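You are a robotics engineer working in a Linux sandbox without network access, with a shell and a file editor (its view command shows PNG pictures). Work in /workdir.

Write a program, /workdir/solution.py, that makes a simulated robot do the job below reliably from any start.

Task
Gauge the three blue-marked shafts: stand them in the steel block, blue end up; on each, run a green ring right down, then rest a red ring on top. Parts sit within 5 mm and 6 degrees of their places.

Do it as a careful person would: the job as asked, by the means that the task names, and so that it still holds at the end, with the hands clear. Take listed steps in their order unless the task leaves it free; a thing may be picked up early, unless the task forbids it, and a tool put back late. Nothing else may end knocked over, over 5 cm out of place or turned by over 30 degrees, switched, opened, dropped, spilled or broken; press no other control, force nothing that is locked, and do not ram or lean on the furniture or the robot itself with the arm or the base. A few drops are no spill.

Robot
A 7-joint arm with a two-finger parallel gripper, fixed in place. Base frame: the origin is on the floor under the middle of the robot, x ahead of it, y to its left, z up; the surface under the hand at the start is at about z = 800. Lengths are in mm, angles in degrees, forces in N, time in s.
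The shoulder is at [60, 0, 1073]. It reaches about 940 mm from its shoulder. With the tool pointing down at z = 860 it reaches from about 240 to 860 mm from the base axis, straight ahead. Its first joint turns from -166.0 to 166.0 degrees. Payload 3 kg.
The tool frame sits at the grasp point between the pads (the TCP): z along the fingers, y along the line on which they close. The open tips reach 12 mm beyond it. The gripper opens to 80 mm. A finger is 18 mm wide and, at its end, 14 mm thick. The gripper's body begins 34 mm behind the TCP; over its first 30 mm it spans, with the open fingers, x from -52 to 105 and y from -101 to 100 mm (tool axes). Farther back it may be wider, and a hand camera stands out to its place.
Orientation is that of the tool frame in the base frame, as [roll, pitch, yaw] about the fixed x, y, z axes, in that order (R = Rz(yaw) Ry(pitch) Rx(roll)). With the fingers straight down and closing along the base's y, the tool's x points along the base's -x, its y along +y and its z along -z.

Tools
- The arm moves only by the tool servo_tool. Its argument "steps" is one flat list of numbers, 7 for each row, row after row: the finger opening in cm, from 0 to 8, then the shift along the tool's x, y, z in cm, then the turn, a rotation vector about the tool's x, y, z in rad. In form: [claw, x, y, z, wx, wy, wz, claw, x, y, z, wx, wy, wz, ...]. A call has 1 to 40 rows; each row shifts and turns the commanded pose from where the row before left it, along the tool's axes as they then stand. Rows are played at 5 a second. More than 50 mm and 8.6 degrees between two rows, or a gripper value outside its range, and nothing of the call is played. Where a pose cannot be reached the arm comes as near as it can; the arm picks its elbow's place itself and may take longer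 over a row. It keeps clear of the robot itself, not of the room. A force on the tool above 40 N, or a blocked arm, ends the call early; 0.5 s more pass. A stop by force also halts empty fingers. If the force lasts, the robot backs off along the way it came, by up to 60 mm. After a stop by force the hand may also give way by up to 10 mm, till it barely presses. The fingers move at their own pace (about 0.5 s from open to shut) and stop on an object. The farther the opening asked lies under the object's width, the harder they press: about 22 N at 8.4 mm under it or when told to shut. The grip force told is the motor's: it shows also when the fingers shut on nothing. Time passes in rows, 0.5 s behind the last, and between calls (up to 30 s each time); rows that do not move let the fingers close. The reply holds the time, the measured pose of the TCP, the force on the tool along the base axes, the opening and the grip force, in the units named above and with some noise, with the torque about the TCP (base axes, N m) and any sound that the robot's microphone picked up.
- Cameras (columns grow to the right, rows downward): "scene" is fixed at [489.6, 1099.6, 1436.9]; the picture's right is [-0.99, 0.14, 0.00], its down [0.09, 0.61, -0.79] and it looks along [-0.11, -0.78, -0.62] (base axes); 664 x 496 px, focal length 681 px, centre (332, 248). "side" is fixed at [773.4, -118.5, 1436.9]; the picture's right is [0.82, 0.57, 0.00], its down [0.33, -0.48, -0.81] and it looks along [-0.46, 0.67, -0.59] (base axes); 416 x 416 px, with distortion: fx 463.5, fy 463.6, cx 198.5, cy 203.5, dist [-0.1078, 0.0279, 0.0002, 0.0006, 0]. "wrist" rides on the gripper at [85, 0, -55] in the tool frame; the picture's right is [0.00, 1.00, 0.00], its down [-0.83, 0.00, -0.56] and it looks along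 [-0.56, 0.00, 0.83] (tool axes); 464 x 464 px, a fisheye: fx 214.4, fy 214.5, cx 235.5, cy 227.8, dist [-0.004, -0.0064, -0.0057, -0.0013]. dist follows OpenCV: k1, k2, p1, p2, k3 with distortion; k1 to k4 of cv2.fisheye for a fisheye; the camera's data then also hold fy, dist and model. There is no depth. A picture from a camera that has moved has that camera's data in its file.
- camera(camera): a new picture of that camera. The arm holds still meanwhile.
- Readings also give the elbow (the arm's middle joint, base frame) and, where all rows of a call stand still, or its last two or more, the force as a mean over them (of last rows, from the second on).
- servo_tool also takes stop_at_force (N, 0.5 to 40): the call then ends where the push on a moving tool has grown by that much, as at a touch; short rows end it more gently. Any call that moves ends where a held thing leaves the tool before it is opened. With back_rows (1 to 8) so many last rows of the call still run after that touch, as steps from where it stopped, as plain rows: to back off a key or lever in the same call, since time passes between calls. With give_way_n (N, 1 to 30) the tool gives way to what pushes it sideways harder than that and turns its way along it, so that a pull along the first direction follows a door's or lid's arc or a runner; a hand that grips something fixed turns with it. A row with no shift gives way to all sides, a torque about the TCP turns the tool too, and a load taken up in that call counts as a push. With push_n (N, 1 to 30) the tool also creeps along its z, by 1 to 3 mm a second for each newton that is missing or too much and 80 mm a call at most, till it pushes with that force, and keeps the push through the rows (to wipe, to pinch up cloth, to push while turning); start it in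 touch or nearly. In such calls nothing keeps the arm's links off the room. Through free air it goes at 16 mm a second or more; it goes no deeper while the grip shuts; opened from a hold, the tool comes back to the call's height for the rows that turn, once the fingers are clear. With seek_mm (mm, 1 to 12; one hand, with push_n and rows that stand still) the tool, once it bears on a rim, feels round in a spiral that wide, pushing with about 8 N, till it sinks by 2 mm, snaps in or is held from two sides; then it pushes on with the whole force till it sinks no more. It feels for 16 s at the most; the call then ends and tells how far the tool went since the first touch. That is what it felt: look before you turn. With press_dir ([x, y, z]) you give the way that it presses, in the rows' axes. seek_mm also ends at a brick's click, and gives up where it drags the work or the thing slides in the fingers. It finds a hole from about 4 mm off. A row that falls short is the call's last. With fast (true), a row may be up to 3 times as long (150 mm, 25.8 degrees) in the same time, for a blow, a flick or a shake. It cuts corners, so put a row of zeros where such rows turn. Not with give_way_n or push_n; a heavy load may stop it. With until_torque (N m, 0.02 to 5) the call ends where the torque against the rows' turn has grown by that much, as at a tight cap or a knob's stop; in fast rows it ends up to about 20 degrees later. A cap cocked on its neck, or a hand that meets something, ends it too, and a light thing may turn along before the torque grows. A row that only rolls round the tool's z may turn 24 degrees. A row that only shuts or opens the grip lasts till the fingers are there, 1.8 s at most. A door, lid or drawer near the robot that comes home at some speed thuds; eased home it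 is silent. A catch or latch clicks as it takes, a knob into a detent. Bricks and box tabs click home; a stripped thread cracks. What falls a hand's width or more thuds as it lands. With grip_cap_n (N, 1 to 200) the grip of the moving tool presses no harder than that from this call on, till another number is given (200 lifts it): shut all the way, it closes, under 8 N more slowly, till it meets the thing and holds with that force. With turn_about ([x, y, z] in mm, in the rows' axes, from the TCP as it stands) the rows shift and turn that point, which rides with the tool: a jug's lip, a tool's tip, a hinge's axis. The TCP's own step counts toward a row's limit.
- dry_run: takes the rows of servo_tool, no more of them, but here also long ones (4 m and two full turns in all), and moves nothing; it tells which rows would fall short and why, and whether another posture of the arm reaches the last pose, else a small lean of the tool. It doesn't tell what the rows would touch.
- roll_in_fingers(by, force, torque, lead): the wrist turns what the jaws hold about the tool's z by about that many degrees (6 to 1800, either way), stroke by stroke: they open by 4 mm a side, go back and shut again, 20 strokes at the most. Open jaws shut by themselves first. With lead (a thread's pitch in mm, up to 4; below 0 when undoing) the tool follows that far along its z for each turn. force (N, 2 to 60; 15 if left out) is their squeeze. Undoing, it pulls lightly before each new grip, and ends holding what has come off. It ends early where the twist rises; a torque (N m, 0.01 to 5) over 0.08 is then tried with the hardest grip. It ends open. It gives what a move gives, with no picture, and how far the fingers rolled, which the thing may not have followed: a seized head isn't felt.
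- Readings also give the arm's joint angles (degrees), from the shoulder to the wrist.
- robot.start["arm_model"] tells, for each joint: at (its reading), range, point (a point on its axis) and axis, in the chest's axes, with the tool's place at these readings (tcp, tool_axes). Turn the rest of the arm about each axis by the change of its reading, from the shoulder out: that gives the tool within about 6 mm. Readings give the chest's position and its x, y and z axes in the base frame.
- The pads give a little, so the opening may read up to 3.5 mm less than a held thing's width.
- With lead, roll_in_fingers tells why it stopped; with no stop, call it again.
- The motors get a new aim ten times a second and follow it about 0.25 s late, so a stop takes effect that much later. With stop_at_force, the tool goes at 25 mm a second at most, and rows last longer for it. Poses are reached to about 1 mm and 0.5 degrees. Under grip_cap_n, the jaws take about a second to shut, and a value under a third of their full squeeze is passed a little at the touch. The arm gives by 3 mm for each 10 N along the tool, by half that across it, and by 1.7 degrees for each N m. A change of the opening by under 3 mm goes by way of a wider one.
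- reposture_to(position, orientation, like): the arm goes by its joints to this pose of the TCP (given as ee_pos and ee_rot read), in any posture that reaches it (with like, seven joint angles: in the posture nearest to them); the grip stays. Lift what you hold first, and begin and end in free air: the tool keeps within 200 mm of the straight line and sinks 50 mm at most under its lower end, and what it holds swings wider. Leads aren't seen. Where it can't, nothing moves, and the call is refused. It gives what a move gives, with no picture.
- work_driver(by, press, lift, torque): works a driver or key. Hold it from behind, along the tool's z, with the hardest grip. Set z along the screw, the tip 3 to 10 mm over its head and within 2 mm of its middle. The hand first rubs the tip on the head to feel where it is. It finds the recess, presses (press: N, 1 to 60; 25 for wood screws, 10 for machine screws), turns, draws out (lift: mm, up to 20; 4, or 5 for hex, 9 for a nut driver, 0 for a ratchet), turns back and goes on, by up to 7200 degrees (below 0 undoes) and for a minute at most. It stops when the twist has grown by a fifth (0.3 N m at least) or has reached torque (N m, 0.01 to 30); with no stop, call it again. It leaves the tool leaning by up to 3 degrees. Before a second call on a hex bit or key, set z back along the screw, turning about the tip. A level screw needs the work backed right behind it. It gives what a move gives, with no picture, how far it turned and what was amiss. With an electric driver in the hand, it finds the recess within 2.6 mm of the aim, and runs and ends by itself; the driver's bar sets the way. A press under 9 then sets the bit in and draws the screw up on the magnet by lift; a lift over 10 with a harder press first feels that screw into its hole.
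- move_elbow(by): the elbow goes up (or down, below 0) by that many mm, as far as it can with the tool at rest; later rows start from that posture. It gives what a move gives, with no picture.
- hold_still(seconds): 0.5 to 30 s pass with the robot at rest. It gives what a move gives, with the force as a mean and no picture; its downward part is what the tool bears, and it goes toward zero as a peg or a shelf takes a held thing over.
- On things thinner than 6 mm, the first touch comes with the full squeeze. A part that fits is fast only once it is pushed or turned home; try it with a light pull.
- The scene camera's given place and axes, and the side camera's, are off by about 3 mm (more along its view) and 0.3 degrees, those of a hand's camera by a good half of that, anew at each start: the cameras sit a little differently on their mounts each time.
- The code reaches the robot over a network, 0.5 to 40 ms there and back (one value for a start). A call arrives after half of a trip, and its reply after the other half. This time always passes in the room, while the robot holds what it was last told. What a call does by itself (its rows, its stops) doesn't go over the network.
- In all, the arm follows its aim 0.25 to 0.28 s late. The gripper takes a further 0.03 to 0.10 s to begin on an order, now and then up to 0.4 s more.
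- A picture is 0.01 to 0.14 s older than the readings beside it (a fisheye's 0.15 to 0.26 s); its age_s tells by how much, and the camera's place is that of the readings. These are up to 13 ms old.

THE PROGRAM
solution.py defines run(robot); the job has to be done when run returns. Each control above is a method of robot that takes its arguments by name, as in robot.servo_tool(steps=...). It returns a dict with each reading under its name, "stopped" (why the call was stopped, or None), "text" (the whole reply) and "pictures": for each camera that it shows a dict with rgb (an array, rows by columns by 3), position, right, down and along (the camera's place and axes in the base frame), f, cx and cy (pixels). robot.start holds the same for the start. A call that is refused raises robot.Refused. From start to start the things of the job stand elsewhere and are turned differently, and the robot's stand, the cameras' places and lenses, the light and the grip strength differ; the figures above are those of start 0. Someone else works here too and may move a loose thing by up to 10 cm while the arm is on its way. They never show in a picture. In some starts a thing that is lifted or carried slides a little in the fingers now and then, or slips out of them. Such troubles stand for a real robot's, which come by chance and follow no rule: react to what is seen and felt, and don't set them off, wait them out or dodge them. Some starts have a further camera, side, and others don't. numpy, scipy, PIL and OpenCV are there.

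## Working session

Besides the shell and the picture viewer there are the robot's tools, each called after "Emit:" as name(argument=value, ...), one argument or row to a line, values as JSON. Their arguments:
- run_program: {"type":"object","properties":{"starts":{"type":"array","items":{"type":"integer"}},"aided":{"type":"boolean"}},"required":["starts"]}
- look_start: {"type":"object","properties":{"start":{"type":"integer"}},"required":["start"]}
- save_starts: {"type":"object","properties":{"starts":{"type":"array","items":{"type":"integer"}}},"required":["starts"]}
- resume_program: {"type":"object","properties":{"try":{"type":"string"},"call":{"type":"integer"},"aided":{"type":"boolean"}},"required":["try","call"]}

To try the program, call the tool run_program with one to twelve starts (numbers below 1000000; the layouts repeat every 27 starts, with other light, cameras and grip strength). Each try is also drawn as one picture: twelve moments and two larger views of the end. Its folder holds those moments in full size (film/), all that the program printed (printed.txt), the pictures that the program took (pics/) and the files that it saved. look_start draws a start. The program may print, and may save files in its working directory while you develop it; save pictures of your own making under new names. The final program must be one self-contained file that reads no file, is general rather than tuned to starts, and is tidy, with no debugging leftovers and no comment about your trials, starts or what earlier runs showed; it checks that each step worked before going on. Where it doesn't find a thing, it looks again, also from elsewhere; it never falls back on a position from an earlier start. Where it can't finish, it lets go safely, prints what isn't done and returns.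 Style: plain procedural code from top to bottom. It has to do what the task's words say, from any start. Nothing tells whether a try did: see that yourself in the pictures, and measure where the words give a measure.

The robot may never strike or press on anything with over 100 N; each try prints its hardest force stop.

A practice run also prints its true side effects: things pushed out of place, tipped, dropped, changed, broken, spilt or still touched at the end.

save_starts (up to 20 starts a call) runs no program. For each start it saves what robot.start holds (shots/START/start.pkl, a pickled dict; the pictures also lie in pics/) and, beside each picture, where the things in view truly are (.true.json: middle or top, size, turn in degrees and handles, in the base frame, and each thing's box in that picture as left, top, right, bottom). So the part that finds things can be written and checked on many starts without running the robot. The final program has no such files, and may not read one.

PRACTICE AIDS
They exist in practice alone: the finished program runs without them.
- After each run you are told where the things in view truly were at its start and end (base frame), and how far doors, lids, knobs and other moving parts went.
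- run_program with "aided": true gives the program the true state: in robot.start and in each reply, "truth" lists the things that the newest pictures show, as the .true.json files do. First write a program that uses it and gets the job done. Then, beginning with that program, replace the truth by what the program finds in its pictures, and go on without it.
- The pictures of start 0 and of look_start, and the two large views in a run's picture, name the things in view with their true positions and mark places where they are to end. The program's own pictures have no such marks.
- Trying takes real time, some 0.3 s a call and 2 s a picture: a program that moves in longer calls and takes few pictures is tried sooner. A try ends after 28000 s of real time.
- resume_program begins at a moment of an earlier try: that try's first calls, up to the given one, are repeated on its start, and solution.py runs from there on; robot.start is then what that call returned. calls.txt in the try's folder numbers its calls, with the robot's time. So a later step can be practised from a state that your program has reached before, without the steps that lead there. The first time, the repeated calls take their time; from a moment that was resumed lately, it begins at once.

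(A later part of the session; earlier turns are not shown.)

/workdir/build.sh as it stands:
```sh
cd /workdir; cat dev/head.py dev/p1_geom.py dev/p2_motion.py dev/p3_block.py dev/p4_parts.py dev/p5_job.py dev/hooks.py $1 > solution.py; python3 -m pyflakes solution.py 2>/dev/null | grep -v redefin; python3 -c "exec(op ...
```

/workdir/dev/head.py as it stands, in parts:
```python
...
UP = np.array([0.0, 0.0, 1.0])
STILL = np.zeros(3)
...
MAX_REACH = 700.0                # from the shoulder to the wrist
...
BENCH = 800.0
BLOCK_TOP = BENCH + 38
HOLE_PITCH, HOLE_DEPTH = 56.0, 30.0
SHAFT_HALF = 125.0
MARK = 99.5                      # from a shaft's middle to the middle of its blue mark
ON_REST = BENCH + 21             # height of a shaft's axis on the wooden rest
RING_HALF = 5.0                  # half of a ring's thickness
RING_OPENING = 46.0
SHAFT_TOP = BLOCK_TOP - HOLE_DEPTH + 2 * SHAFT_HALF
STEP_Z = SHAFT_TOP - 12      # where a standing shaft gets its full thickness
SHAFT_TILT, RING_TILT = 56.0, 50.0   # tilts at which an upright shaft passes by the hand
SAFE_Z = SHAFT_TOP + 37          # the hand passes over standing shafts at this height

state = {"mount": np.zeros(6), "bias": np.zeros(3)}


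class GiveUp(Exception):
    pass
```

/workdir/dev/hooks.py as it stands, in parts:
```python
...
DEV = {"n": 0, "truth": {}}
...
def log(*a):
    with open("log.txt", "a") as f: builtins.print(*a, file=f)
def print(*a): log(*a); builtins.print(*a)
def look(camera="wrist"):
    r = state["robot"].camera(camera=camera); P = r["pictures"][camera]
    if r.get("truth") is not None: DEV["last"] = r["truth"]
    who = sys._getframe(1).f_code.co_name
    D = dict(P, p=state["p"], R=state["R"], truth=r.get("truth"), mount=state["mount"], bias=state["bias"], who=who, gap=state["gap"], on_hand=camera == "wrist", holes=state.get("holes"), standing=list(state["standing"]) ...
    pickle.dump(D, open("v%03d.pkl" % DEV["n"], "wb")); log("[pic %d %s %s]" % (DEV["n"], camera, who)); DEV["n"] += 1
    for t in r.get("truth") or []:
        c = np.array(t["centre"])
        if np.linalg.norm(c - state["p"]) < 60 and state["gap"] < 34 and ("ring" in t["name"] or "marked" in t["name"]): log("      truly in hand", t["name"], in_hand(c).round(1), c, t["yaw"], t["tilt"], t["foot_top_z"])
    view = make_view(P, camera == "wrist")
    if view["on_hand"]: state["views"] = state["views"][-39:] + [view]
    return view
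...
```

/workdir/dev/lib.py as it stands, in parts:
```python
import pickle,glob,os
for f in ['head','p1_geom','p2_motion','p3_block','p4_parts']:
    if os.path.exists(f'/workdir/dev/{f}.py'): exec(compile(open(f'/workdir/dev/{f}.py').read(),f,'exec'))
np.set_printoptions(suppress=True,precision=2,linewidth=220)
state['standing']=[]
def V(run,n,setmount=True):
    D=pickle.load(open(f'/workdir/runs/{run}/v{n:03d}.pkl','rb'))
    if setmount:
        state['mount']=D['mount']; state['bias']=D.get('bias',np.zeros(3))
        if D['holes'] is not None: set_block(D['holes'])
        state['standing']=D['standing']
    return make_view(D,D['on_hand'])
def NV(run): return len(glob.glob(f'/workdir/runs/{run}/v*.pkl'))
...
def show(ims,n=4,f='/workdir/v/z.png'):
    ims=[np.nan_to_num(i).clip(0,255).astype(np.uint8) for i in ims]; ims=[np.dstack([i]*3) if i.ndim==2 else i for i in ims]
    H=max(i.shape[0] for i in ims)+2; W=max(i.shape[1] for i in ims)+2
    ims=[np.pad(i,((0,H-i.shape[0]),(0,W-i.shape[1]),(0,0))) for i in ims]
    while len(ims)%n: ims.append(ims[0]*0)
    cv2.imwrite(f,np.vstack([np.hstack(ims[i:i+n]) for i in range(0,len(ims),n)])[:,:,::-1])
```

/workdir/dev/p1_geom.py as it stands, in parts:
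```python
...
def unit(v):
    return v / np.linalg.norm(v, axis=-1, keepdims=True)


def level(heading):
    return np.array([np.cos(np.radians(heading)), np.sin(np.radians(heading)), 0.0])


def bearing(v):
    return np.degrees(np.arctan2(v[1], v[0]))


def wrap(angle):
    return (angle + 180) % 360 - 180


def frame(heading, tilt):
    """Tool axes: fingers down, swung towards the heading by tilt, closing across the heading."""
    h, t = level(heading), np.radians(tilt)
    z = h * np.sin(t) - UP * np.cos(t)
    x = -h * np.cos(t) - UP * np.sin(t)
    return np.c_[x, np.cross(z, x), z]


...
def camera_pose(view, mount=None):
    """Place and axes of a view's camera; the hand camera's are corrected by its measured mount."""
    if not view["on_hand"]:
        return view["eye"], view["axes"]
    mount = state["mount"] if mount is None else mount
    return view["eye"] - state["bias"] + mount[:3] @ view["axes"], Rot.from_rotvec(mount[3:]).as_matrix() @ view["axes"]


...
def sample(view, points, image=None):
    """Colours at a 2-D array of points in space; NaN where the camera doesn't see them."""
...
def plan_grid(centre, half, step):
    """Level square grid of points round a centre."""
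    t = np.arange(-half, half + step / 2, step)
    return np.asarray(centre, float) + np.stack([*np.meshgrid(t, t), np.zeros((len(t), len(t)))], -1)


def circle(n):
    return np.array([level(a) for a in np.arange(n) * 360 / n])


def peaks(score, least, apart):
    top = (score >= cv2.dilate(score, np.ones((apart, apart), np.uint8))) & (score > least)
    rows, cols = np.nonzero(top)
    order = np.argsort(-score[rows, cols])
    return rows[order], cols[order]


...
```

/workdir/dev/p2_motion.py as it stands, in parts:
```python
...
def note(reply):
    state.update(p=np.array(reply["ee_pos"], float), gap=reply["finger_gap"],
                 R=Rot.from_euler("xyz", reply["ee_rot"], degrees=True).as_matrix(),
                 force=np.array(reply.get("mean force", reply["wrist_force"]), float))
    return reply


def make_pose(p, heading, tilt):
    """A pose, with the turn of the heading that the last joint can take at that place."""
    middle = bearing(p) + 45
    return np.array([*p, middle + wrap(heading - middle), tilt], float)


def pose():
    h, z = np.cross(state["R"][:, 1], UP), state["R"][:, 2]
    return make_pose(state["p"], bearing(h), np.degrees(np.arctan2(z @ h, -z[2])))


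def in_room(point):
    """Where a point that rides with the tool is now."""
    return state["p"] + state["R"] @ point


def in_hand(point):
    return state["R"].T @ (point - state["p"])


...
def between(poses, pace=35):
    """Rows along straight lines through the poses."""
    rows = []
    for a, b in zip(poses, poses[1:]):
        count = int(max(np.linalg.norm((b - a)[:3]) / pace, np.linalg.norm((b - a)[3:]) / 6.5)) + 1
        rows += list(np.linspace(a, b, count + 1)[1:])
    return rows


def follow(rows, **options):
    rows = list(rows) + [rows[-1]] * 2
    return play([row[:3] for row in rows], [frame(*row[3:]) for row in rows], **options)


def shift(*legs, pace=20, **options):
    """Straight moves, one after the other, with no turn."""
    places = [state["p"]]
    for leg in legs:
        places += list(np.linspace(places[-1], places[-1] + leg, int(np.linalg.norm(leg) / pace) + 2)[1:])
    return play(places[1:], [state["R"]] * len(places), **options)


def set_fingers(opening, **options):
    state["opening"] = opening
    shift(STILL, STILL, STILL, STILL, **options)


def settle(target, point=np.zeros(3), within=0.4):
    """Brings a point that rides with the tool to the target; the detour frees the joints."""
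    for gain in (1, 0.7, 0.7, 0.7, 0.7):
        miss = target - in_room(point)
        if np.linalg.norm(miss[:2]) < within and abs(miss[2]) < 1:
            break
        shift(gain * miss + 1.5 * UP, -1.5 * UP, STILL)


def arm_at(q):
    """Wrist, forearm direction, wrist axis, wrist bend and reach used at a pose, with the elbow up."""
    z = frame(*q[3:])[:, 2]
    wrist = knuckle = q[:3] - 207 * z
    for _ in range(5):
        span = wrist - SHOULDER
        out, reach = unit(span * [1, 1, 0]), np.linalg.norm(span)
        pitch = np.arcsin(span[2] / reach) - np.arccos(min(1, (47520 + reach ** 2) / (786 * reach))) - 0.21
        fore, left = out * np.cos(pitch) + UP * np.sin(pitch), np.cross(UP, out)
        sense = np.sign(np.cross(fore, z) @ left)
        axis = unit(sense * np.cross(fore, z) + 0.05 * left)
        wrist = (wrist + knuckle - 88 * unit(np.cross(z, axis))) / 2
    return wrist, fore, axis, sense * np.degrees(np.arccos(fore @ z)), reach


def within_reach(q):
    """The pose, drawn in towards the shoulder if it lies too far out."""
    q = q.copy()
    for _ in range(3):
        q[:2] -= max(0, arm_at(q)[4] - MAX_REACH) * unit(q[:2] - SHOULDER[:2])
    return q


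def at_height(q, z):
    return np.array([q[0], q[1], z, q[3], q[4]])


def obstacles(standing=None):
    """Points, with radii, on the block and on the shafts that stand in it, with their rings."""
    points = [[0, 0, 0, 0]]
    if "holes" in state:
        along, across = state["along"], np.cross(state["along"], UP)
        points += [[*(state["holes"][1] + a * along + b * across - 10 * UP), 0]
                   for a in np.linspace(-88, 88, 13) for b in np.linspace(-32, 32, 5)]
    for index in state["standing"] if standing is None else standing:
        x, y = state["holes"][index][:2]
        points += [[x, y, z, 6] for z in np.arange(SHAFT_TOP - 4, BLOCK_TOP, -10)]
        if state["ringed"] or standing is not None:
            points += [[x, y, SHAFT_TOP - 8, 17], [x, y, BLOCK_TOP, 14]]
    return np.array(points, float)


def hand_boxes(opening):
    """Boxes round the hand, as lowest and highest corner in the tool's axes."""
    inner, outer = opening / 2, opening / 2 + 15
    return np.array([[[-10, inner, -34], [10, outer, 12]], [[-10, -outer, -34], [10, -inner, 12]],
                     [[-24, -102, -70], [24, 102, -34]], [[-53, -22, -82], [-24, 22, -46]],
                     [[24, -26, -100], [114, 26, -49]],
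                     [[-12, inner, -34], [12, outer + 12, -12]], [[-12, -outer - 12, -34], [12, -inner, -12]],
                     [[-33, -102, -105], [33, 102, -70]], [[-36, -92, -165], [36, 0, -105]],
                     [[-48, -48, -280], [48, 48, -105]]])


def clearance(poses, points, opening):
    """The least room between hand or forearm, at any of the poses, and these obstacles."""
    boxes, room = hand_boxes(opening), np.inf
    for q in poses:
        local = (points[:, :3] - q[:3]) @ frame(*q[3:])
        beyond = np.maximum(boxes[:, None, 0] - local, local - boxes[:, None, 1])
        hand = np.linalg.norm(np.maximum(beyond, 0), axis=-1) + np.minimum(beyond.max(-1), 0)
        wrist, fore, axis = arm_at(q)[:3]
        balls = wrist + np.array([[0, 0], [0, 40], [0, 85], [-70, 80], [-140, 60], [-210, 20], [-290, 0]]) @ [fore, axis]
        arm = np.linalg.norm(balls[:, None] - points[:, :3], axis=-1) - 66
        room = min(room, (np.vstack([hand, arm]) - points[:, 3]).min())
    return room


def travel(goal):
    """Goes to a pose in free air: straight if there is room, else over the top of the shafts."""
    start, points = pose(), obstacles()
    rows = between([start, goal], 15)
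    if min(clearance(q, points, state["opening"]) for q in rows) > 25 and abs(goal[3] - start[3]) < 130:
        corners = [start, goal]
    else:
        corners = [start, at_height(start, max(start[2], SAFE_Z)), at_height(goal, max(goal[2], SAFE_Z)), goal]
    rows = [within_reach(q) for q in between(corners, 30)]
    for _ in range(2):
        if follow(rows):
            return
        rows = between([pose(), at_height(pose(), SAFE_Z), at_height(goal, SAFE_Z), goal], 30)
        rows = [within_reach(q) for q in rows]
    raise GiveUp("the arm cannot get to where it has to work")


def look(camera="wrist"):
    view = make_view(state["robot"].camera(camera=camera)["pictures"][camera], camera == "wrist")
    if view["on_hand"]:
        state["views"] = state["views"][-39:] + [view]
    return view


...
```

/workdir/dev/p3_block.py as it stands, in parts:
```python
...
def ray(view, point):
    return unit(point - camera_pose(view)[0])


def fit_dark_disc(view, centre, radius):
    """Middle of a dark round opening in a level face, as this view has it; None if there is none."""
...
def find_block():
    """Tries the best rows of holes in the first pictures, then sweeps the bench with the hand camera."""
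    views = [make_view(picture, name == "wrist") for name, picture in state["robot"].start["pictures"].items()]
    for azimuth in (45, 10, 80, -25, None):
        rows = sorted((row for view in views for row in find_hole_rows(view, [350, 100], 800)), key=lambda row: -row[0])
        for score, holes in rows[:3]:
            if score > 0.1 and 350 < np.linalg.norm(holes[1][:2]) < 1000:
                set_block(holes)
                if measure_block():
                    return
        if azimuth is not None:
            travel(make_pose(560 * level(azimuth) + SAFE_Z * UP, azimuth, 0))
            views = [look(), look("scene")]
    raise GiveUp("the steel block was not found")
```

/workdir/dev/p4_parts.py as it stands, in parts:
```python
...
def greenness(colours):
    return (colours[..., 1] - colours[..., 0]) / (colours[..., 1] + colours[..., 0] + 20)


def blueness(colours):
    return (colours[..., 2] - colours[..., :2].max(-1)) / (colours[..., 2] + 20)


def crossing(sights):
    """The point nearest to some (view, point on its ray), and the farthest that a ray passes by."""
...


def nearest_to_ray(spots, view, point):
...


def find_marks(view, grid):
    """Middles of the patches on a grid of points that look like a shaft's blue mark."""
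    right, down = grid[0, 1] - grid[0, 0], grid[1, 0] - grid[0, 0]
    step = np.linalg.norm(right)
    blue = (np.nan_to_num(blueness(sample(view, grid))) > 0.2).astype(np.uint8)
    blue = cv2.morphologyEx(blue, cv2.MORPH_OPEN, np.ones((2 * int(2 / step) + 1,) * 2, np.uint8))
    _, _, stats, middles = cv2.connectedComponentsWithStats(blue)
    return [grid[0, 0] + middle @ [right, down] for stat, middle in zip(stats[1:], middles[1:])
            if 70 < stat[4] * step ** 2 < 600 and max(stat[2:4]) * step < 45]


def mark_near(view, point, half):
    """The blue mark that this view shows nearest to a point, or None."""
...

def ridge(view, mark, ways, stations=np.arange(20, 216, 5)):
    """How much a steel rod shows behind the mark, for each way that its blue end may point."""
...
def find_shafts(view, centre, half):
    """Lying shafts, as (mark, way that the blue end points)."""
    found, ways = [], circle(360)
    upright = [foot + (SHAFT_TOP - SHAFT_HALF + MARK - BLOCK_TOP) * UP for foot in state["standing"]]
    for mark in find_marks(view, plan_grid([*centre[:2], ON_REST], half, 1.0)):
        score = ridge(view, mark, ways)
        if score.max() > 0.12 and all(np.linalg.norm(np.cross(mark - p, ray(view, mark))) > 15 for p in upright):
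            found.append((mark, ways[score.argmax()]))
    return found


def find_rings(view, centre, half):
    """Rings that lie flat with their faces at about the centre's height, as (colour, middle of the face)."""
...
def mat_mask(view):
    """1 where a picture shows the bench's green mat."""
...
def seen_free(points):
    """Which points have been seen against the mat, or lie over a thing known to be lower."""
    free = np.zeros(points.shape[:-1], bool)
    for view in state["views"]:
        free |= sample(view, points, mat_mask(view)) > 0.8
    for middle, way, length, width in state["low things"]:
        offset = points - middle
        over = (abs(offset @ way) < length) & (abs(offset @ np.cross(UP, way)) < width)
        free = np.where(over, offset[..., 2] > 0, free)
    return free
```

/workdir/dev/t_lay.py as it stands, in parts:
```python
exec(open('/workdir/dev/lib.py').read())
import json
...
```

```bash
cd /workdir; cp -r dev dev_old1; python3 - <<'E'
s=open('dev/head.py').read()
s=s.replace('''state = {"mount": np.zeros(6), "bias": np.zeros(3)}


class GiveUp(Exception):
    pass
''','''TRIES = 6                        # for each step

state = {}


class Setback(Exception):
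    """A step did not work out."""
''')
s=s.replace('''SHAFT_TOP = BLOCK_TOP - HOLE_DEPTH + 2 * SHAFT_HALF
STEP_Z = SHAFT_TOP - 12      # where a standing shaft gets its full thickness
''','''SHAFT_TOP = BLOCK_TOP - HOLE_DEPTH + 2 * SHAFT_HALF
MARK_Z = SHAFT_TOP - SHAFT_HALF + MARK
STEP_Z = SHAFT_TOP - 12          # where a standing shaft gets its full thickness
''')
open('dev/head.py','w').write(s)

s=open('dev/p2_motion.py').read()
a=s.index('def settle('); b=s.index('def arm_at(')
s=s[:a]+s[b:]
s=s.replace('''def follow(rows, **options):
    rows = list(rows) + [rows[-1]] * 2
''','''def follow(rows, **options):
    state["trail"] += rows
    rows = rows + [rows[-1]] * 2
''')
s=s.replace('''    """Rows along straight lines through the poses."""''','''    """Rows along straight lines through the poses, with a short rest at each corner."""''')
s=s.replace('''        rows += list(np.linspace(a, b, count + 1)[1:])
    return rows''','''        rows += list(np.linspace(a, b, count + 1))
    return rows[1:]''')
a=s.index('def obstacles('); b=s.index('def hand_boxes(')
s=s[:a]+'''def obstacles(done=None):
    """Points on the block, the standing shafts and their red rings: x, y, z, radius and how much a gap counts."""
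    points = [[0, 0, 0, 0, 1]]
    if "holes" in state:
        along, across = state["along"], np.cross(state["along"], UP)
        points += [[*(state["holes"][1] + a * along + b * across), 0, 3]
                   for a in np.linspace(-88, 88, 13) for b in np.linspace(-32, 32, 5)]
    for part, index in state["done"] if done is None else done:
        x, y = state["holes"][index][:2]
        if part == "shaft":
            points += [[x, y, z, 6, 1] for z in np.arange(SHAFT_TOP - 4, BLOCK_TOP, -10)]
        else:
            points += [[x, y, SHAFT_TOP - 8, 17, 1] if part == "red" else [x, y, BLOCK_TOP - 2, 16, 3]]
    return np.array(points, float)


'''+s[b:]
s=s.replace("room = min(room, (np.vstack([hand, arm]) - points[:, 3]).min())","room = min(room, ((np.vstack([hand, arm]) - points[:, 3]) * points[:, 4]).min())")
a=s.index('def travel('); b=s.index('def look(')
s=s[:a]+'''def room_along(corners):
    return clearance([within_reach(q) for q in corners[:1] + between(corners, 15)], obstacles(), state["opening"])


def glide(*corners):
    """Goes through poses in free air; slowly and feeling for a touch where there is little room."""
    corners = [pose(), *corners]
    care = {"stop_at_force": 8} if room_along(corners) < 10 else {}
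    if not follow([within_reach(q) for q in between(corners, 30)], **care):
        raise Setback("a move was cut short")


def travel(goal):
    """Goes to a pose: straight if there is room, else round a corner or over the top of the shafts."""
    start = pose()
    enough = min(20, room_along([start]) - 2, room_along([goal]) - 2)
    top = max(start[2], goal[2])
    for corners in ([goal], [at_height(start, top), at_height(goal, top), goal]):
        if abs(goal[3] - start[3]) < 130 and room_along([start] + corners) > enough:
            return glide(*corners)
    glide(at_height(start, max(start[2], SAFE_Z)), at_height(goal, max(goal[2], SAFE_Z)), goal)


def rise():
    """Takes the open hand up over the shafts; a tilted hand draws back from its shaft first."""
    here = pose()
    back = here + [*(45 * (UP - level(here[3]))), 0, 0] if here[4] > 40 else here + [0, 0, 20, 0, 0]
    follow([within_reach(q) for q in between([here, back], 12)])
    if back[2] < SAFE_Z:
        glide(at_height(back, SAFE_Z))


def with_room(poses):
    """The poses, moved away from the row of holes until the hand can come down to each of them."""
    offset = np.mean(poses, 0)[:3] - state["holes"][1]
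    away = unit((offset - np.clip(offset @ state["along"], -HOLE_PITCH, HOLE_PITCH) * state["along"]) * [1, 1, 0])
    for distance in range(0, 161, 20):
        moved = [q + [*(distance * away), 0, 0] for q in poses]
        if all(room_along([at_height(q, SAFE_Z), q]) > 22 for q in moved):
            return moved
    return [at_height(q, SAFE_Z) for q in poses]


'''+s[b:]
open('dev/p2_motion.py','w').write(s)

s=open('dev/p3_block.py').read()
s=s.replace("(45, 10, 80, -25, None)","(45, 5, 85, None)").replace('raise GiveUp(','raise Setback(')
open('dev/p3_block.py','w').write(s)

s=open('dev/p4_parts.py').read()
s=s.replace('''    upright = [foot + (SHAFT_TOP - SHAFT_HALF + MARK - BLOCK_TOP) * UP for foot in state["standing"]]
''','')
s=s.replace('''        if score.max() > 0.12 and all(np.linalg.norm(np.cross(mark - p, ray(view, mark))) > 15 for p in upright):
''','''        if score.max() > 0.12 and not on_standing_shaft(view, mark, MARK_Z):
''')
s=s.replace('''def find_marks(view, grid):''','''def on_standing_shaft(view, point, *heights):
    """Whether what the view shows at this point lies at one of these heights on a standing shaft."""
    places = [np.array([*state["holes"][index][:2], z]) for part, index in state["done"] if part == "shaft" for z in heights]
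    return any(np.linalg.norm(np.cross(point - place, ray(view, point))) < 15 for place in places)


def find_marks(view, grid):''')
s=s.replace('''        free = np.where(over, offset[..., 2] > 0, free)
''','''        free |= over & (offset[..., 2] > 0)
''')
s+='''

def loose_rings(view):
    """Rings that lie about, as (colour, middle of the face, whether it has mat round it)."""
    found = []
    for colour, spot in find_rings(view, [*state["holes"][1][:2], BENCH + 2 * RING_HALF], 480):
        on_mat = np.nan_to_num(sample(view, spot + 28 * circle(24)[None], mat_mask(view))).mean() > 0.3
        if (np.linalg.norm(spot - state["holes"][1]) < (520 if on_mat else 260)
                and not on_standing_shaft(view, spot, BLOCK_TOP + 2 * RING_HALF, SHAFT_TOP)):
            found.append((colour, spot, on_mat))
    return found


# ---------------------------------------------------------------- seeing what is done

def hole_is_empty(view, hole):
    grey = sample(view, hole + np.array([1, 11])[:, None, None] * circle(16)).mean(-1)
    return 2 * grey[1].min() - grey[1].mean() - grey[0].mean() > 0.1 * grey[1].mean()


def mark_is_up(view, hole):
    """Whether a blue mark, with bare steel under it, shows where a seated shaft has it."""
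    side = unit(np.cross(ray(view, hole), UP))
    points = hole + (MARK_Z - BLOCK_TOP + np.arange(-36, 7, 2))[:, None, None] * UP + np.arange(-3, 4)[:, None] * side
    blue = blueness(sample(view, points))
    return bool(((np.median(blue[-7:], 0) > 0.2) & (np.median(blue[:8], 0) < 0.12)).any())


def ring_tints(view, middle, colour):
    """How much more of a ring's colour than its face the near rim and the far edge show."""
    toward = bearing(camera_pose(view)[0] - middle)

    def tint(radii, height, angles):
        points = middle + height * UP + np.reshape(radii, (-1, 1, 1)) * np.array([level(toward + a) for a in angles])
        return np.median((greenness(sample(view, points)) * (1 if colour == "green" else -1)).max(0))

    face = max(0, tint([9], RING_HALF, range(-130, 131, 20)))
    return np.nan_to_num([tint([16], 0, range(-50, 51, 10)) - face, tint(range(13, 18), RING_HALF, range(110, 251, 10)) - face])


def ring_on_top(view, hole, colour):
    """The height of the middle of a ring of this colour at the top of a shaft, or None."""
    heights = np.arange(STEP_Z - 3, SHAFT_TOP + 12)
    rim, edge = np.transpose([ring_tints(view, np.array([*hole[:2], z]), colour) for z in heights])
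    shows = (rim > 0.15) & (edge > 0.06)
    return np.average(heights[shows], weights=(rim * edge)[shows]) if shows.sum() > 1 else None
'''
open('dev/p4_parts.py','w').write(s)
E
cat > dev/p5_job.py <<'E'


def lookout(forward, aside, z, turn=0):
    place = state["holes"][1] + forward * level(state["normal"]) + aside * state["along"]
    state["opening"] = 80
    travel(*with_room([make_pose([*place[:2], z], state["normal"] + turn, 0)]))
    return look()


def inspect():
    """Looks at the block and notes what is done; looks from elsewhere too before it strikes a step off."""
    seen, empty, state["perched"] = set(), set(), {}
    for forward, aside in [(-120, 0), (-140, 45), (-100, -45)]:
        view = state["overview"] = lookout(forward, aside, SAFE_Z)
        for index, hole in enumerate(state["holes"]):
            if hole_is_empty(view, hole):
                empty.add(index)
            elif mark_is_up(view, hole):
                seen.add(("shaft", index))
            if ring_tints(view, hole + RING_HALF * UP, "green")[0] > 0.1:
                seen.add(("green", index))
            for colour in ("green", "red"):
                height = ring_on_top(view, hole, colour)
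                if height and colour == "red" and height < STEP_Z + RING_HALF + 4:
                    seen.add((colour, index))
                elif height:
                    state["perched"][colour, index] = height
        log("   inspect", sorted(seen), empty, state["perched"], "expected", sorted(state["done"]))
        if state["done"] <= seen:
            break
    standing = {index for part, index in state["done"] | seen if part == "shaft"} - empty
    state["done"] = {("shaft", index) for index in standing} | {step for step in seen if step[1] in standing}
    note(state["robot"].move_elbow(by=300))


# ---------------------------------------------------------------- picking up and putting down

def lookouts():
    """Yields views of the bench round the block, from one place after another."""
    yield state["overview"]
    for place in [(-130, 0, 1010), (-110, 200, 980), (-110, -200, 980)]:
        yield lookout(*place)
    yield look("scene")
    for place in [(60, 0, SAFE_Z), (-200, 0, SAFE_Z, 90), (-200, 0, SAFE_Z, -90)]:
        yield lookout(*place)


def times_tried(point):
    return sum(np.linalg.norm((point - other)[:2]) < 20 for other in state["tried"])


def holding(width):
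    return abs(state["gap"] - width) < 3.5


def lower_to(goal):
    """Comes straight down to a pose; False if something is in the way."""
    if follow(between([pose(), at_height(goal, goal[2] + 14)], 6), stop_at_force=8):
        shift((goal[:3] - state["p"]) * [1, 1, 0], (goal[2] - state["p"][2]) * UP, STILL, pace=3, stop_at_force=6)
    return state["p"][2] < goal[2] + 2.5


def take(grasp, width):
    """Comes down to a grasp and shuts the fingers on a thing of this width."""
    if not lower_to(grasp):
        state["blocked"].append(grasp)
        raise Setback("something is in the way of the hand")
    set_fingers(0)
    state["trail"] = [pose()]
    look()  # DEV
    if not holding(width):
        raise Setback("the fingers did not get hold of the part")


def lift(width):
    here = pose()
    follow([within_reach(q) for q in between([here, at_height(here, here[2] + 14)], 5)
            + between([at_height(here, here[2] + 14), at_height(here, min(here[2] + 70, SAFE_Z))], 15)])
    check_grip(width)


def check_grip(width):
    if not holding(width):
        raise Setback("the part slipped out of the fingers")


def withdraw():
    """Takes whatever the hand still holds back the way it came, lets go of it there and rises."""
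    if state["opening"] == 0:
        if state["gap"] > 4:
            source, *rows = state["trail"]
            here = pose()
            rows = rows[:1 + np.argmin([np.linalg.norm(q - here) for q in rows])] if rows else []
            rows = [q for q in rows[::-1] if np.linalg.norm(q - source) > 20]
            if rows:
                follow(between([here, rows[0]], 10) + rows)
            if np.linalg.norm(state["p"] - source[:3]) < 60:
                lower_to(source)
            else:
                shift((BENCH + 12 - state["p"][2]) * UP, pace=5, stop_at_force=5)
        set_fingers(state["gap"] + 13, grip_cap_n=200)
    rise()


def measure_shaft(mark, way):
    """Looks at a lying shaft from two places; gives its middle and the way of its blue end, or None."""
    sights, side = [], unit(np.cross(UP, way))
    side *= np.sign(side @ (mark - state["holes"][1]))
    state["opening"] = 80
    for place in with_room([make_pose(mark - 45 * way + aside * side + 120 * UP, bearing(way), -20) for aside in (70, 0)]):
        travel(place)
        view = look()
        mark = mark_near(view, mark, 30 if sights else 60)
        if mark is None:
            return None
        sights.append((view, mark))
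    mark, miss = crossing(sights)
    if miss > 1.5 or not BENCH < mark[2] < BENCH + 90:
        return None
    best = np.array([bearing(way), 0.0])
    for span in (20, 3, 0.6):
        angles = best + np.stack(np.meshgrid(*[np.linspace(-span, span, 21)] * 2), -1).reshape(-1, 2)
        ways = np.array([frame(heading, pitch + 90)[:, 2] for heading, pitch in angles])
        score = sum(ridge(view, mark, ways) for view, _ in sights)
        best = angles[score.argmax()]
    log("   shaft", mark, miss, best, score.max())
    if score.max() < 0.24:
        return None
    for height in (ON_REST, BENCH + 5):
        if abs(mark[2] - height) < 2.5 and abs(best[1]) < 3:
            mark = mark + ray(view, mark) * (height - mark[2]) / ray(view, mark)[2]
            headings = best[0] + np.linspace(-1.5, 1.5, 61)
            best = [headings[ridge(view, mark, np.array([level(h) for h in headings])).argmax()], 0]
    way = frame(best[0], best[1] + 90)[:, 2]
    return mark - MARK * way, way


def pick_shaft():
    """Takes up the lying shaft nearest to the block; gives its plain tip and its way in the tool's axes."""
    for view in lookouts():
        shafts = find_shafts(view, state["holes"][1], 480)
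        shafts.sort(key=lambda s: (times_tried(s[0]) // 3, -(s[0] - MARK * s[1]) @ level(state["normal"])))
        for mark, way in shafts:
            state["tried"].append(mark)
            found = measure_shaft(mark, way)
            if found is None:
                break
            middle, way = found
            pitch = np.degrees(np.arcsin(way[2]))
            grasp = make_pose([*middle[:2], max(middle[2] + 1, BENCH + 16)], bearing(way), SHAFT_TILT - 90 + pitch)
            state["opening"] = 24
            travel(at_height(grasp, grasp[2] + 70))
            if ridge(look(), middle + MARK * way, way[None], np.arange(70, 216, 5))[0] < 0.12:
                raise Setback("the shaft is no longer where it was")
            take(grasp, 10)
            held = in_hand(middle - SHAFT_HALF * way) * [1, 0, 1], unit(state["R"].T @ way * [1, 0, 1])
            lift(10)
            return held
    raise Setback("no loose shaft was found")


def bore_near(view, colour, spot, half):
    """The middle of the face of the ring of this colour that the view shows nearest to a spot, or None."""
    found = nearest_to_ray([face for c, face in find_rings(view, spot, half) if c == colour], view, spot)
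    return None if found is None else fit_dark_disc(view, found, 5.1)


def measure_ring(colour, spot):
    """Looks at a ring from two places; gives its middle, or None."""
    sights, heading = [], bearing(spot)
    state["opening"] = 80
    for place in with_room([make_pose(spot + 25 * level(heading) + aside * level(heading + 90) + 125 * UP, heading, 0)
                            for aside in (35, -35)]):
        travel(place)
        view = look()
        spot = bore_near(view, colour, spot, 45 if sights else 70)
        if spot is None:
            return None
        sights.append((view, spot))
    face, miss = crossing(sights)
    log("   ring", face, miss)
    if miss > 1.5 or not BENCH + 6 < face[2] < BENCH + 55:
        return None
    if face[2] < BENCH + 2 * RING_HALF + 1.5:
        face = np.mean([p + ray(v, p) * (BENCH + 9.5 - p[2]) / ray(v, p)[2] for v, p in sights], 0)
    return face + (0.5 - RING_HALF) * UP


def ring_grasp(middle, heading, tilt):
    """The pose with the fingertips just over what the ring lies on."""
    t = np.radians(tilt)
    height = 12 * np.cos(t) + 9 * abs(np.sin(t)) + 1.2 - RING_HALF
    return make_pose(middle + height * (UP - np.clip(np.tan(t), -0.33, 0.33) * level(heading)), heading, tilt)


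def over_shaft(index, tilt):
    """The pose over a shaft's top, turned a little away from its neighbours."""
    return make_pose([*state["holes"][index][:2], SHAFT_TOP + 34], state["normal"] + 19 * (1 - index), tilt)


def can_thread(tilt):
    return tilt > -1 and all(arm_at(over_shaft(index, tilt))[4] < MAX_REACH for index in range(3))


def plan_grasp(middle, points, tilts=(0, 9, 18, 27, -18, -27, -36)):
    """The best grasp of a ring and its cost: clear of the obstacles, over free bench, fit for threading."""
    underside = np.array([[x, y, high[2]] for low, high in hand_boxes(RING_OPENING)[:5]
                          for x in np.linspace(low[0] - 5, high[0] + 5, 4)
                          for y in np.linspace(low[1] - 3, high[1] + 3, 2 + int((high[1] - low[1]) / 15))])
    grasps, costs = [], []
    for tilt in tilts:
        unfit = not can_thread(tilt)
        for turn in range(-105, 196, 15):
            grasp = ring_grasp(middle, bearing(middle) + turn, tilt)
            column = [within_reach(at_height(grasp, grasp[2] + z)) for z in (0, 55, 125, 195)]
            room = clearance(column, points, RING_OPENING)
            bend, reach = arm_at(at_height(grasp, grasp[2] + 40))[3:]
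            blocked = sum(np.linalg.norm(q[:2] - grasp[:2]) < 15 and abs(wrap(q[3] - grasp[3])) < 35 for q in state["blocked"])
            grasps.append(grasp)
            costs.append(0.04 * abs(tilt) + 0.008 * abs(turn) + 6 * unfit + 0.04 * max(0, 25 - room) ** 2 + 20 * blocked
                         + 0.5 * max(0, reach - MAX_REACH + 8) + 0.2 * max(0, 5 - bend))
    places = np.array([grasp[:3] + underside @ frame(*grasp[3:]).T for grasp in grasps])
    places[..., 2] = np.maximum(places[..., 2] - 4, middle[2] - 2)
    costs = np.array(costs) + 0.5 * (~seen_free(places)).sum(1)
    return grasps[costs.argmin()], costs.min()


def take_ring(colour, middle, **choice):
    """Takes up a measured ring; gives its middle in the tool's axes and the tool's tilt."""
    grasp, cost = plan_grasp(middle, obstacles(), **choice)
    log("   ring grasp", grasp, cost)
    if cost > 60:
        raise Setback("there is no room to grip the %s ring" % colour)
    state["opening"] = RING_OPENING
    travel(at_height(grasp, grasp[2] + 100))
    view, face = look(), middle + RING_HALF * UP
    if not any(np.linalg.norm(spot - face) < 4 for _, spot in find_rings(view, face, 40)):
        raise Setback("the %s ring is no longer where it was" % colour)
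    take(grasp, 32)
    held = in_hand(middle) * [1, 0, 1], grasp[4]
    lift(32)
    return held


def set_aside(tilt):
    """Lays the held ring on open mat near by, where it can be gripped with the shafts standing."""
    grid = plan_grid([*state["holes"][1][:2], BENCH + RING_HALF], 400, 4)
    mat = np.nan_to_num(sample(state["overview"], grid, mat_mask(state["overview"]))) > 0.5
    free = 4 * cv2.distanceTransform(np.pad(mat, 1).astype(np.uint8), cv2.DIST_L2, 5)[1:-1, 1:-1]
    from_row = np.linalg.norm(grid[..., None, :] - state["holes"], axis=-1).min(-1)
    merit = (100 - 0.02 * np.linalg.norm(grid - state["p"], axis=-1) - 0.3 * (55 - free).clip(0)
             - 0.15 * (190 - from_row).clip(0) - 0.1 * (abs(np.linalg.norm(grid[..., :2], axis=-1) - 560) - 200).clip(0))
    spots = grid[peaks((merit * (free > 28)).astype(np.float32), 1, 15)][:3]
    if not len(spots):
        raise Setback("there is no free place for a ring")
    plans = [plan_grasp(spot, obstacles(), [tilt]) for spot in spots]
    goal = min(enumerate(plans), key=lambda plan: plan[0] + plan[1][1])[1][0]
    log("   set aside", goal, [p[1] for p in plans], spots.tolist())
    glide(at_height(pose(), max(state["p"][2], BLOCK_TOP + 85)))
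    travel(at_height(goal, BLOCK_TOP + 85))
    check_grip(32)
    if not lower_to(goal) and state["p"][2] > goal[2] + 9:
        raise Setback("something is in the way of the ring")
    set_fingers(RING_OPENING)
    rise()


def pick_ring(colour):
    """Takes up a loose ring of this colour, the one nearest to the block first."""
    for view in lookouts():
        spots = [(times_tried(spot) // 2, not on_mat, np.linalg.norm(spot - state["holes"][1]), *spot)
                 for c, spot, on_mat in loose_rings(view) if c == colour]
        for spot in np.reshape(sorted(spots), (-1, 6))[:3, 3:]:
            state["tried"].append(spot)
            middle = measure_ring(colour, spot)
            if middle is not None:
                return take_ring(colour, middle)
    raise Setback("no loose %s ring was found" % colour)


def retake_ring(index, height):
    """Grips a ring that has stuck at the very top of a shaft."""
    tilt = next(tilt for tilt in (0, 9, 18, 27) if can_thread(tilt) or tilt == 27)
    middle = np.array([*state["holes"][index][:2], height])
    state["opening"] = 42
    travel(over_shaft(index, tilt))
    take(ring_grasp(middle - UP, over_shaft(index, tilt)[3], tilt), 32)
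    return in_hand(middle) * [1, 0, 1], tilt


def make_room():
    """Moves away the rings that could not be gripped any more once the shafts stand."""
    finished = obstacles([(part, index) for part in ("shaft", "green", "red") for index in range(3)])
    for _ in range(8):
        try:
            state["overview"] = lookout(-130, 0, 1010)
            for mark, way in find_shafts(state["overview"], state["holes"][1], 480):
                state["low things"].append((mark - MARK * way + 7 * UP, way, SHAFT_HALF, 22))
            near = [(colour, spot, spot - RING_HALF * UP) for colour, spot, on_mat in loose_rings(state["overview"])
                    if on_mat and times_tried(spot) < 2 and np.linalg.norm(state["holes"] - spot, axis=1).min() < 180]
            log("   near", [(c, s.round(), plan_grasp(m, finished)[1].round(1), plan_grasp(m, obstacles())[1].round(1)) for c, s, m in near])
            colour, spot = next(((colour, spot) for colour, spot, middle in near
                                 if plan_grasp(middle, finished)[1] > plan_grasp(middle, obstacles())[1] + 2), (None, None))
            if colour is None:
                return
            state["tried"].append(spot)
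            middle = measure_ring(colour, spot)
            if middle is not None:
                set_aside(take_ring(colour, middle, tilts=(0, 9, 18))[1])
        except Setback as reason:
            print("Moving a ring aside:", reason)
            withdraw()


# ---------------------------------------------------------------- putting together

def work_down(point, hole, goal, play, spread, tries):
    """Lowers a held point over a hole to below the goal height; after each touch it tries the likeliest place left."""
    spots = plan_grid(STILL, 3 * spread + play, 0.1)
    chance = np.exp(-0.5 * (spots ** 2).sum(-1) / spread ** 2)
    for _ in range(tries):
        likely = cv2.GaussianBlur(chance, (0, 0), 7 * play)
        way = hole + spots[np.unravel_index(likely.argmax(), likely.shape)] - in_room(point)
        shift(3 * UP, way * [1, 1, 0], STILL, (goal - 8 - in_room(point)[2]) * UP, pace=1.6, stop_at_force=4)
        landed = in_room(point)
        log("   feel", landed - hole * [1, 1, 0])
        if landed[2] < goal or state["gap"] < 4:
            break
        chance *= 1 - 0.85 * np.exp(-(((hole + spots - landed)[..., :2] ** 2).sum(-1) / play ** 2) ** 2)
    return landed[2] < goal


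def find_tip(tip, hole):
    """Where the held shaft's tip is now: its height by a touch on the block, the rest by the camera."""
    ahead, side = level(pose()[3]), level(pose()[3] + 90)
    shift((hole[2] + 40 - in_room(tip)[2]) * UP, pace=5)
    shift((hole + 13 * side - in_room(tip)) * [1, 1, 0], -50 * UP, pace=2.5, stop_at_force=4)
    touch = state["p"][2] + 0.5
    shift(10 * UP, STILL, STILL, pace=5)
    rim = np.array([*in_room(tip)[:2], hole[2] + state["p"][2] - touch]) - 4 * ahead
    lane = rim + np.arange(-12, 12, 0.2)[:, None] * ahead
    grey = sample(look(), lane + np.linspace(-1.5, 1.5, 5)[:, None, None] * side).mean((0, 2))
    rise_ = np.nan_to_num(grey[8:] - grey[:-8])
    return in_hand(lane[4 + rise_.argmax()] + 4 * ahead) * [1, 0, 1]


def seat_shaft(tip, hole, tries):
    if not work_down(tip, hole, hole[2] - 15, 0.5, 0.8, tries):
        return False
    for _ in range(3):
        shift((hole[2] - HOLE_DEPTH - 3 - in_room(tip)[2]) * UP, pace=2, stop_at_force=7)
        log("   depth", in_room(tip) - hole)
        if in_room(tip)[2] < hole[2] - HOLE_DEPTH + 1.5:
            break
    return in_room(tip)[2] < hole[2] - HOLE_DEPTH + 4


def stand_shaft(index):
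    hole, normal = state["holes"][index], state["normal"]
    tip, up = pick_shaft()
    tilt = np.degrees(np.arctan2(-up[0], -up[2]))
    over = max((make_pose(hole + 40 * UP - frame(normal + turn, tilt) @ tip, normal + turn, tilt) for turn in (50, 0, -50)),
               key=lambda q: min(15, room_along([at_height(q, q[2] - 70)])))
    glide(at_height(pose(), SAFE_Z), make_pose(at_height(over, SAFE_Z)[:3] - 130 * level(normal), normal + 90, tilt - 90),
          at_height(over, SAFE_Z) - [*(50 * level(over[3])), 0, 0], over)
    check_grip(10)
    look()  # DEV
    shift((hole[2] + 6 - in_room(tip)[2]) * UP, pace=4, stop_at_force=4)
    if not seat_shaft(tip, hole, 4):
        check_grip(10)
        tip = find_tip(tip, hole)
        log("   tip now", tip)
        if not seat_shaft(tip, hole, 14):
            raise Setback("the shaft does not go into its hole")
    check_grip(10)
    set_fingers(34)
    state["done"].add(("shaft", index))
    rise()


def run_down(middle, index):
    """Guides a threaded ring down its shaft in a light grip, with the hand swung out of the shaft's way."""
    set_fingers(0, grip_cap_n=3)
    centre, heading = in_room(middle), state["normal"] + 35 * (1 - index)
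    turns = np.linspace(pose()[3:], make_pose(centre, heading, RING_TILT)[3:], 16)[1:]
    if follow([make_pose(centre - frame(*turn) @ middle, *turn) for turn in turns]):
        top = make_pose([*state["holes"][index][:2], centre[2]] - frame(heading, RING_TILT) @ middle, heading, RING_TILT)
        follow(between([pose(), at_height(top, top[2] - 10), at_height(top, BLOCK_TOP + 40)], 6), stop_at_force=8)
    log("   let go at", in_room(middle) - state["holes"][index])
    look()  # DEV


def place_ring(colour, index):
    hole = state["holes"][index]
    height = state["perched"].get((colour, index))
    middle, tilt = retake_ring(index, height) if height else pick_ring(colour)
    if not height and not can_thread(tilt):
        return set_aside(tilt)
    bottom = middle - RING_HALF * frame(0, tilt).T @ UP
    if not height:
        over = over_shaft(index, tilt)
        over[:2] -= (frame(*over[3:]) @ middle)[:2]
        glide(at_height(pose(), SAFE_Z), over)
        check_grip(32)
        look()  # DEV
        shift((SHAFT_TOP + 8 - in_room(bottom)[2]) * UP, pace=4, stop_at_force=4)
    if colour == "green":
        threaded = work_down(bottom, hole, STEP_Z - 6, 1.0, 1.3, 20)
    else:
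        threaded = any(work_down(bottom, hole, STEP_Z + 2, 1.6, spread, tries) or in_room(bottom)[2] < SHAFT_TOP - 3
                       for spread, tries in [(1.0, 4), (1.8, 12)])
    check_grip(32)
    if not threaded:
        raise Setback("the ring does not go onto its shaft")
    if colour == "green":
        run_down(middle, index)
    set_fingers(42, grip_cap_n=200)
    state["done"].add((colour, index))
    rise()


def open_steps():
    steps = [("shaft", index) for index in (2, 1, 0)] + [(colour, index) for colour in ("green", "red") for index in range(3)]
    return [step for step in steps if step not in state["done"]]


def describe(part, index):
    return "%s at the %s hole" % (part if part == "shaft" else part + " ring", ("right", "middle", "left")[index])


def gauge_shafts():
    """Does the steps in their order, and lets a look at the block decide which one is next."""
    needs, tries = {"green": "shaft", "red": "green"}, []
    while True:
        inspect()
        steps = [(part, index) for part, index in open_steps() if tries.count((part, index)) < TRIES
                 and (part == "shaft" or (needs[part], index) in state["done"])]
        if not steps:
            return
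        part, index = steps[0]
        tries.append(steps[0])
        try:
            stand_shaft(index) if part == "shaft" else place_ring(part, index)
        except Setback as reason:
            print("%s: %s" % (describe(part, index), reason))
            withdraw()


def run(robot):
    state.clear()
    state.update({"robot": robot, "opening": 80, "mount": np.zeros(6), "bias": np.zeros(3), "done": set(),
                  "views": [], "low things": [], "trail": [], "tried": [], "blocked": []})
    note(robot.start)
    try:
        find_block()
        make_room()
        gauge_shafts()
    except (Setback, robot.Refused) as reason:
        print("Stopped:", reason)
    for step in open_steps():
        print("Not done:", describe(*step))
E
python3 - <<'E'
s=open('/workdir/dev/hooks.py').read()
s=s.replace('standing=list(state["standing"])','done=set(state["done"])')
open('/workdir/dev/hooks.py','w').write(s)
s=open('/workdir/dev/lib.py').read()
s=s.replace("state['standing']=[]","state.update({'done':set(),'mount':np.zeros(6),'bias':np.zeros(3),'views':[],'low things':[],'blocked':[],'tried':[],'trail':[],'opening':80})\ndef log(*a): print(*a)").replace("state['standing']=D['standing']","state['done']=D['done'] if 'done' in D else {('shaft',2-k) for k in range(len(D['standing']))}").replace("'p4_parts']","'p4_parts','p5_job']")
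open('/workdir/dev/lib.py','w').write(s)
E
sh build.sh
cat > dev/t_chk.py <<'E'
exec(open('/workdir/dev/lib.py').read())
for r in ['016_start2','017_start34','017_start44','017_start59']:
    for n in range(NV(r)):
        v=V(r,n)
        if not v['on_hand'] or v['holes'] is None: continue
        if (v['who']=='lookouts' and n<30) or v['who']=='run' or (v['who']=='place_ring' and v['p'][2]>1093 and v['gap']>40):
            o=[]
            for h in state['holes']:
                o.append('e%d m%d g%5.2f top %s %s'%(hole_is_empty(v,h),mark_is_up(v,h),ring_tints(v,h+5*UP,'green')[0],np.round(ring_on_top(v,h,'red') or 0,1),np.round(ring_on_top(v,h,'green') or 0,1)))
            print(r[-2:],n,v['who'][:5],int(v['p'][2]),' | '.join(o), ''.join(c[0]+str(int(m)) for c,s,m in loose_rings(v)), len(find_shafts(v,state['holes'][1],480)))
E
python3 dev/t_chk.py
```

```text
t2 6 looko 1011 e1 m0 g-0.03 top 0 0 | e1 m0 g-0.04 top 0 0 | e1 m0 g-0.03 top 0 0 g1g1r1r0r1r1g1 3
t2 15 looko 1008 e1 m0 g-0.04 top 0 0 | e1 m0 g-0.04 top 0 0 | e0 m0 g-0.03 top 0 0 r1g1g1r0r1r1g1 2
t2 24 looko 1010 e1 m0 g-0.04 top 0 0 | e0 m0 g-0.04 top 0 0 | e0 m0 g-0.03 top 0 0 g1g1r1r0r1r0r1g1r0r0 1
t2 64 place 1095 e0 m0 g 0.13 top 1052.0 0 | e0 m1 g 0.13 top 0 0 | e0 m1 g 0.13 top 0 0 r1r1r0 0
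t2 73 place 1093 e0 m0 g 0.22 top 1049.8 0 | e0 m0 g 0.19 top 1050.2 0 | e0 m1 g 0.19 top 0 0 r1r0r0 0
t2 83 place 1095 e0 m1 g 0.27 top 1050.0 0 | e0 m1 g 0.24 top 1048.5 0 | e0 m1 g 0.25 top 1049.4 0  0
t2 84 run 1106 e0 m1 g 0.27 top 0 0 | e0 m1 g 0.28 top 0 0 | e0 m0 g 0.27 top 0 0 r0r0r0 0
34 6 looko 1011 e1 m0 g-0.03 top 0 0 | e1 m0 g-0.03 top 0 0 | e1 m0 g-0.02 top 0 0 g1g1g1r1r1r1r0r0r1 3
34 15 looko 1009 e1 m0 g-0.03 top 0 0 | e1 m0 g-0.03 top 0 0 | e0 m0 g-0.02 top 0 0 g1g1g1r0r1r1r0r0r1 2
34 24 looko 1009 e1 m0 g-0.04 top 0 0 | e0 m0 g-0.03 top 0 0 | e0 m0 g-0.02 top 0 0 g1g1g1r0r1r1r1 1
34 65 place 1094 e0 m0 g 0.18 top 1052.3 0 | e0 m1 g 0.25 top 0 0 | e0 m1 g 0.20 top 0 0 r1r1r0r1 0
34 101 run 1106 e0 m1 g 0.29 top 0 0 | e0 m1 g 0.26 top 0 0 | e0 m0 g 0.28 top 0 0 r1r1 0
44 6 looko 1010 e1 m0 g-0.02 top 0 0 | e1 m0 g-0.02 top 0 0 | e1 m0 g-0.02 top 0 0 g1r1r0g1g1r1 3
44 15 looko 1010 e1 m0 g-0.02 top 0 0 | e1 m0 g-0.03 top 0 0 | e0 m0 g-0.01 top 0 0 g1g1r1g1r1r1 2
44 24 looko 1009 e1 m0 g-0.03 top 0 0 | e0 m0 g-0.03 top 0 0 | e0 m0 g-0.02 top 0 0 g1r1g1r0g1r1r1 1
44 65 place 1094 e0 m0 g 0.14 top 1052.3 0 | e0 m1 g 0.13 top 0 0 | e0 m1 g 0.13 top 0 0 r1r0r1 0
44 75 place 1094 e0 m1 g 0.24 top 1050.1 0 | e0 m1 g 0.18 top 1049.7 0 | e0 m1 g 0.20 top 0 0 r1 0
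59 6 looko 1010 e1 m0 g-0.05 top 0 0 | e1 m0 g-0.05 top 0 0 | e1 m0 g-0.05 top 0 0 g1r1g1g1r1r1 3
59 15 looko 1010 e1 m0 g-0.05 top 0 0 | e1 m0 g-0.06 top 0 0 | e0 m0 g-0.05 top 0 0 g1r0r1g1g1r1r1 2
59 24 looko 1010 e1 m0 g-0.06 top 0 0 | e0 m0 g-0.06 top 0 0 | e0 m0 g-0.05 top 0 0 g1g1r1r0g1r1r1 1
59 64 place 1095 e0 m0 g 0.05 top 1052.4 0 | e0 m1 g 0.04 top 0 0 | e0 m1 g 0.03 top 0 0 r1r1r0 0
59 73 place 1095 e0 m0 g 0.16 top 1050.2 0 | e0 m0 g 0.09 top 1052.2 0 | e0 m1 g 0.06 top 0 0 r0r1r0 0
59 82 place 1095 e0 m1 g 0.24 top 1049.7 0 | e0 m1 g 0.16 top 1049.9 0 | e0 m1 g 0.12 top 1050.2 0  0
59 83 run 1106 e0 m0 g 0.23 top 0 0 | e0 m1 g 0.18 top 1049.9 0 | e0 m0 g 0.19 top 0 0  0
```

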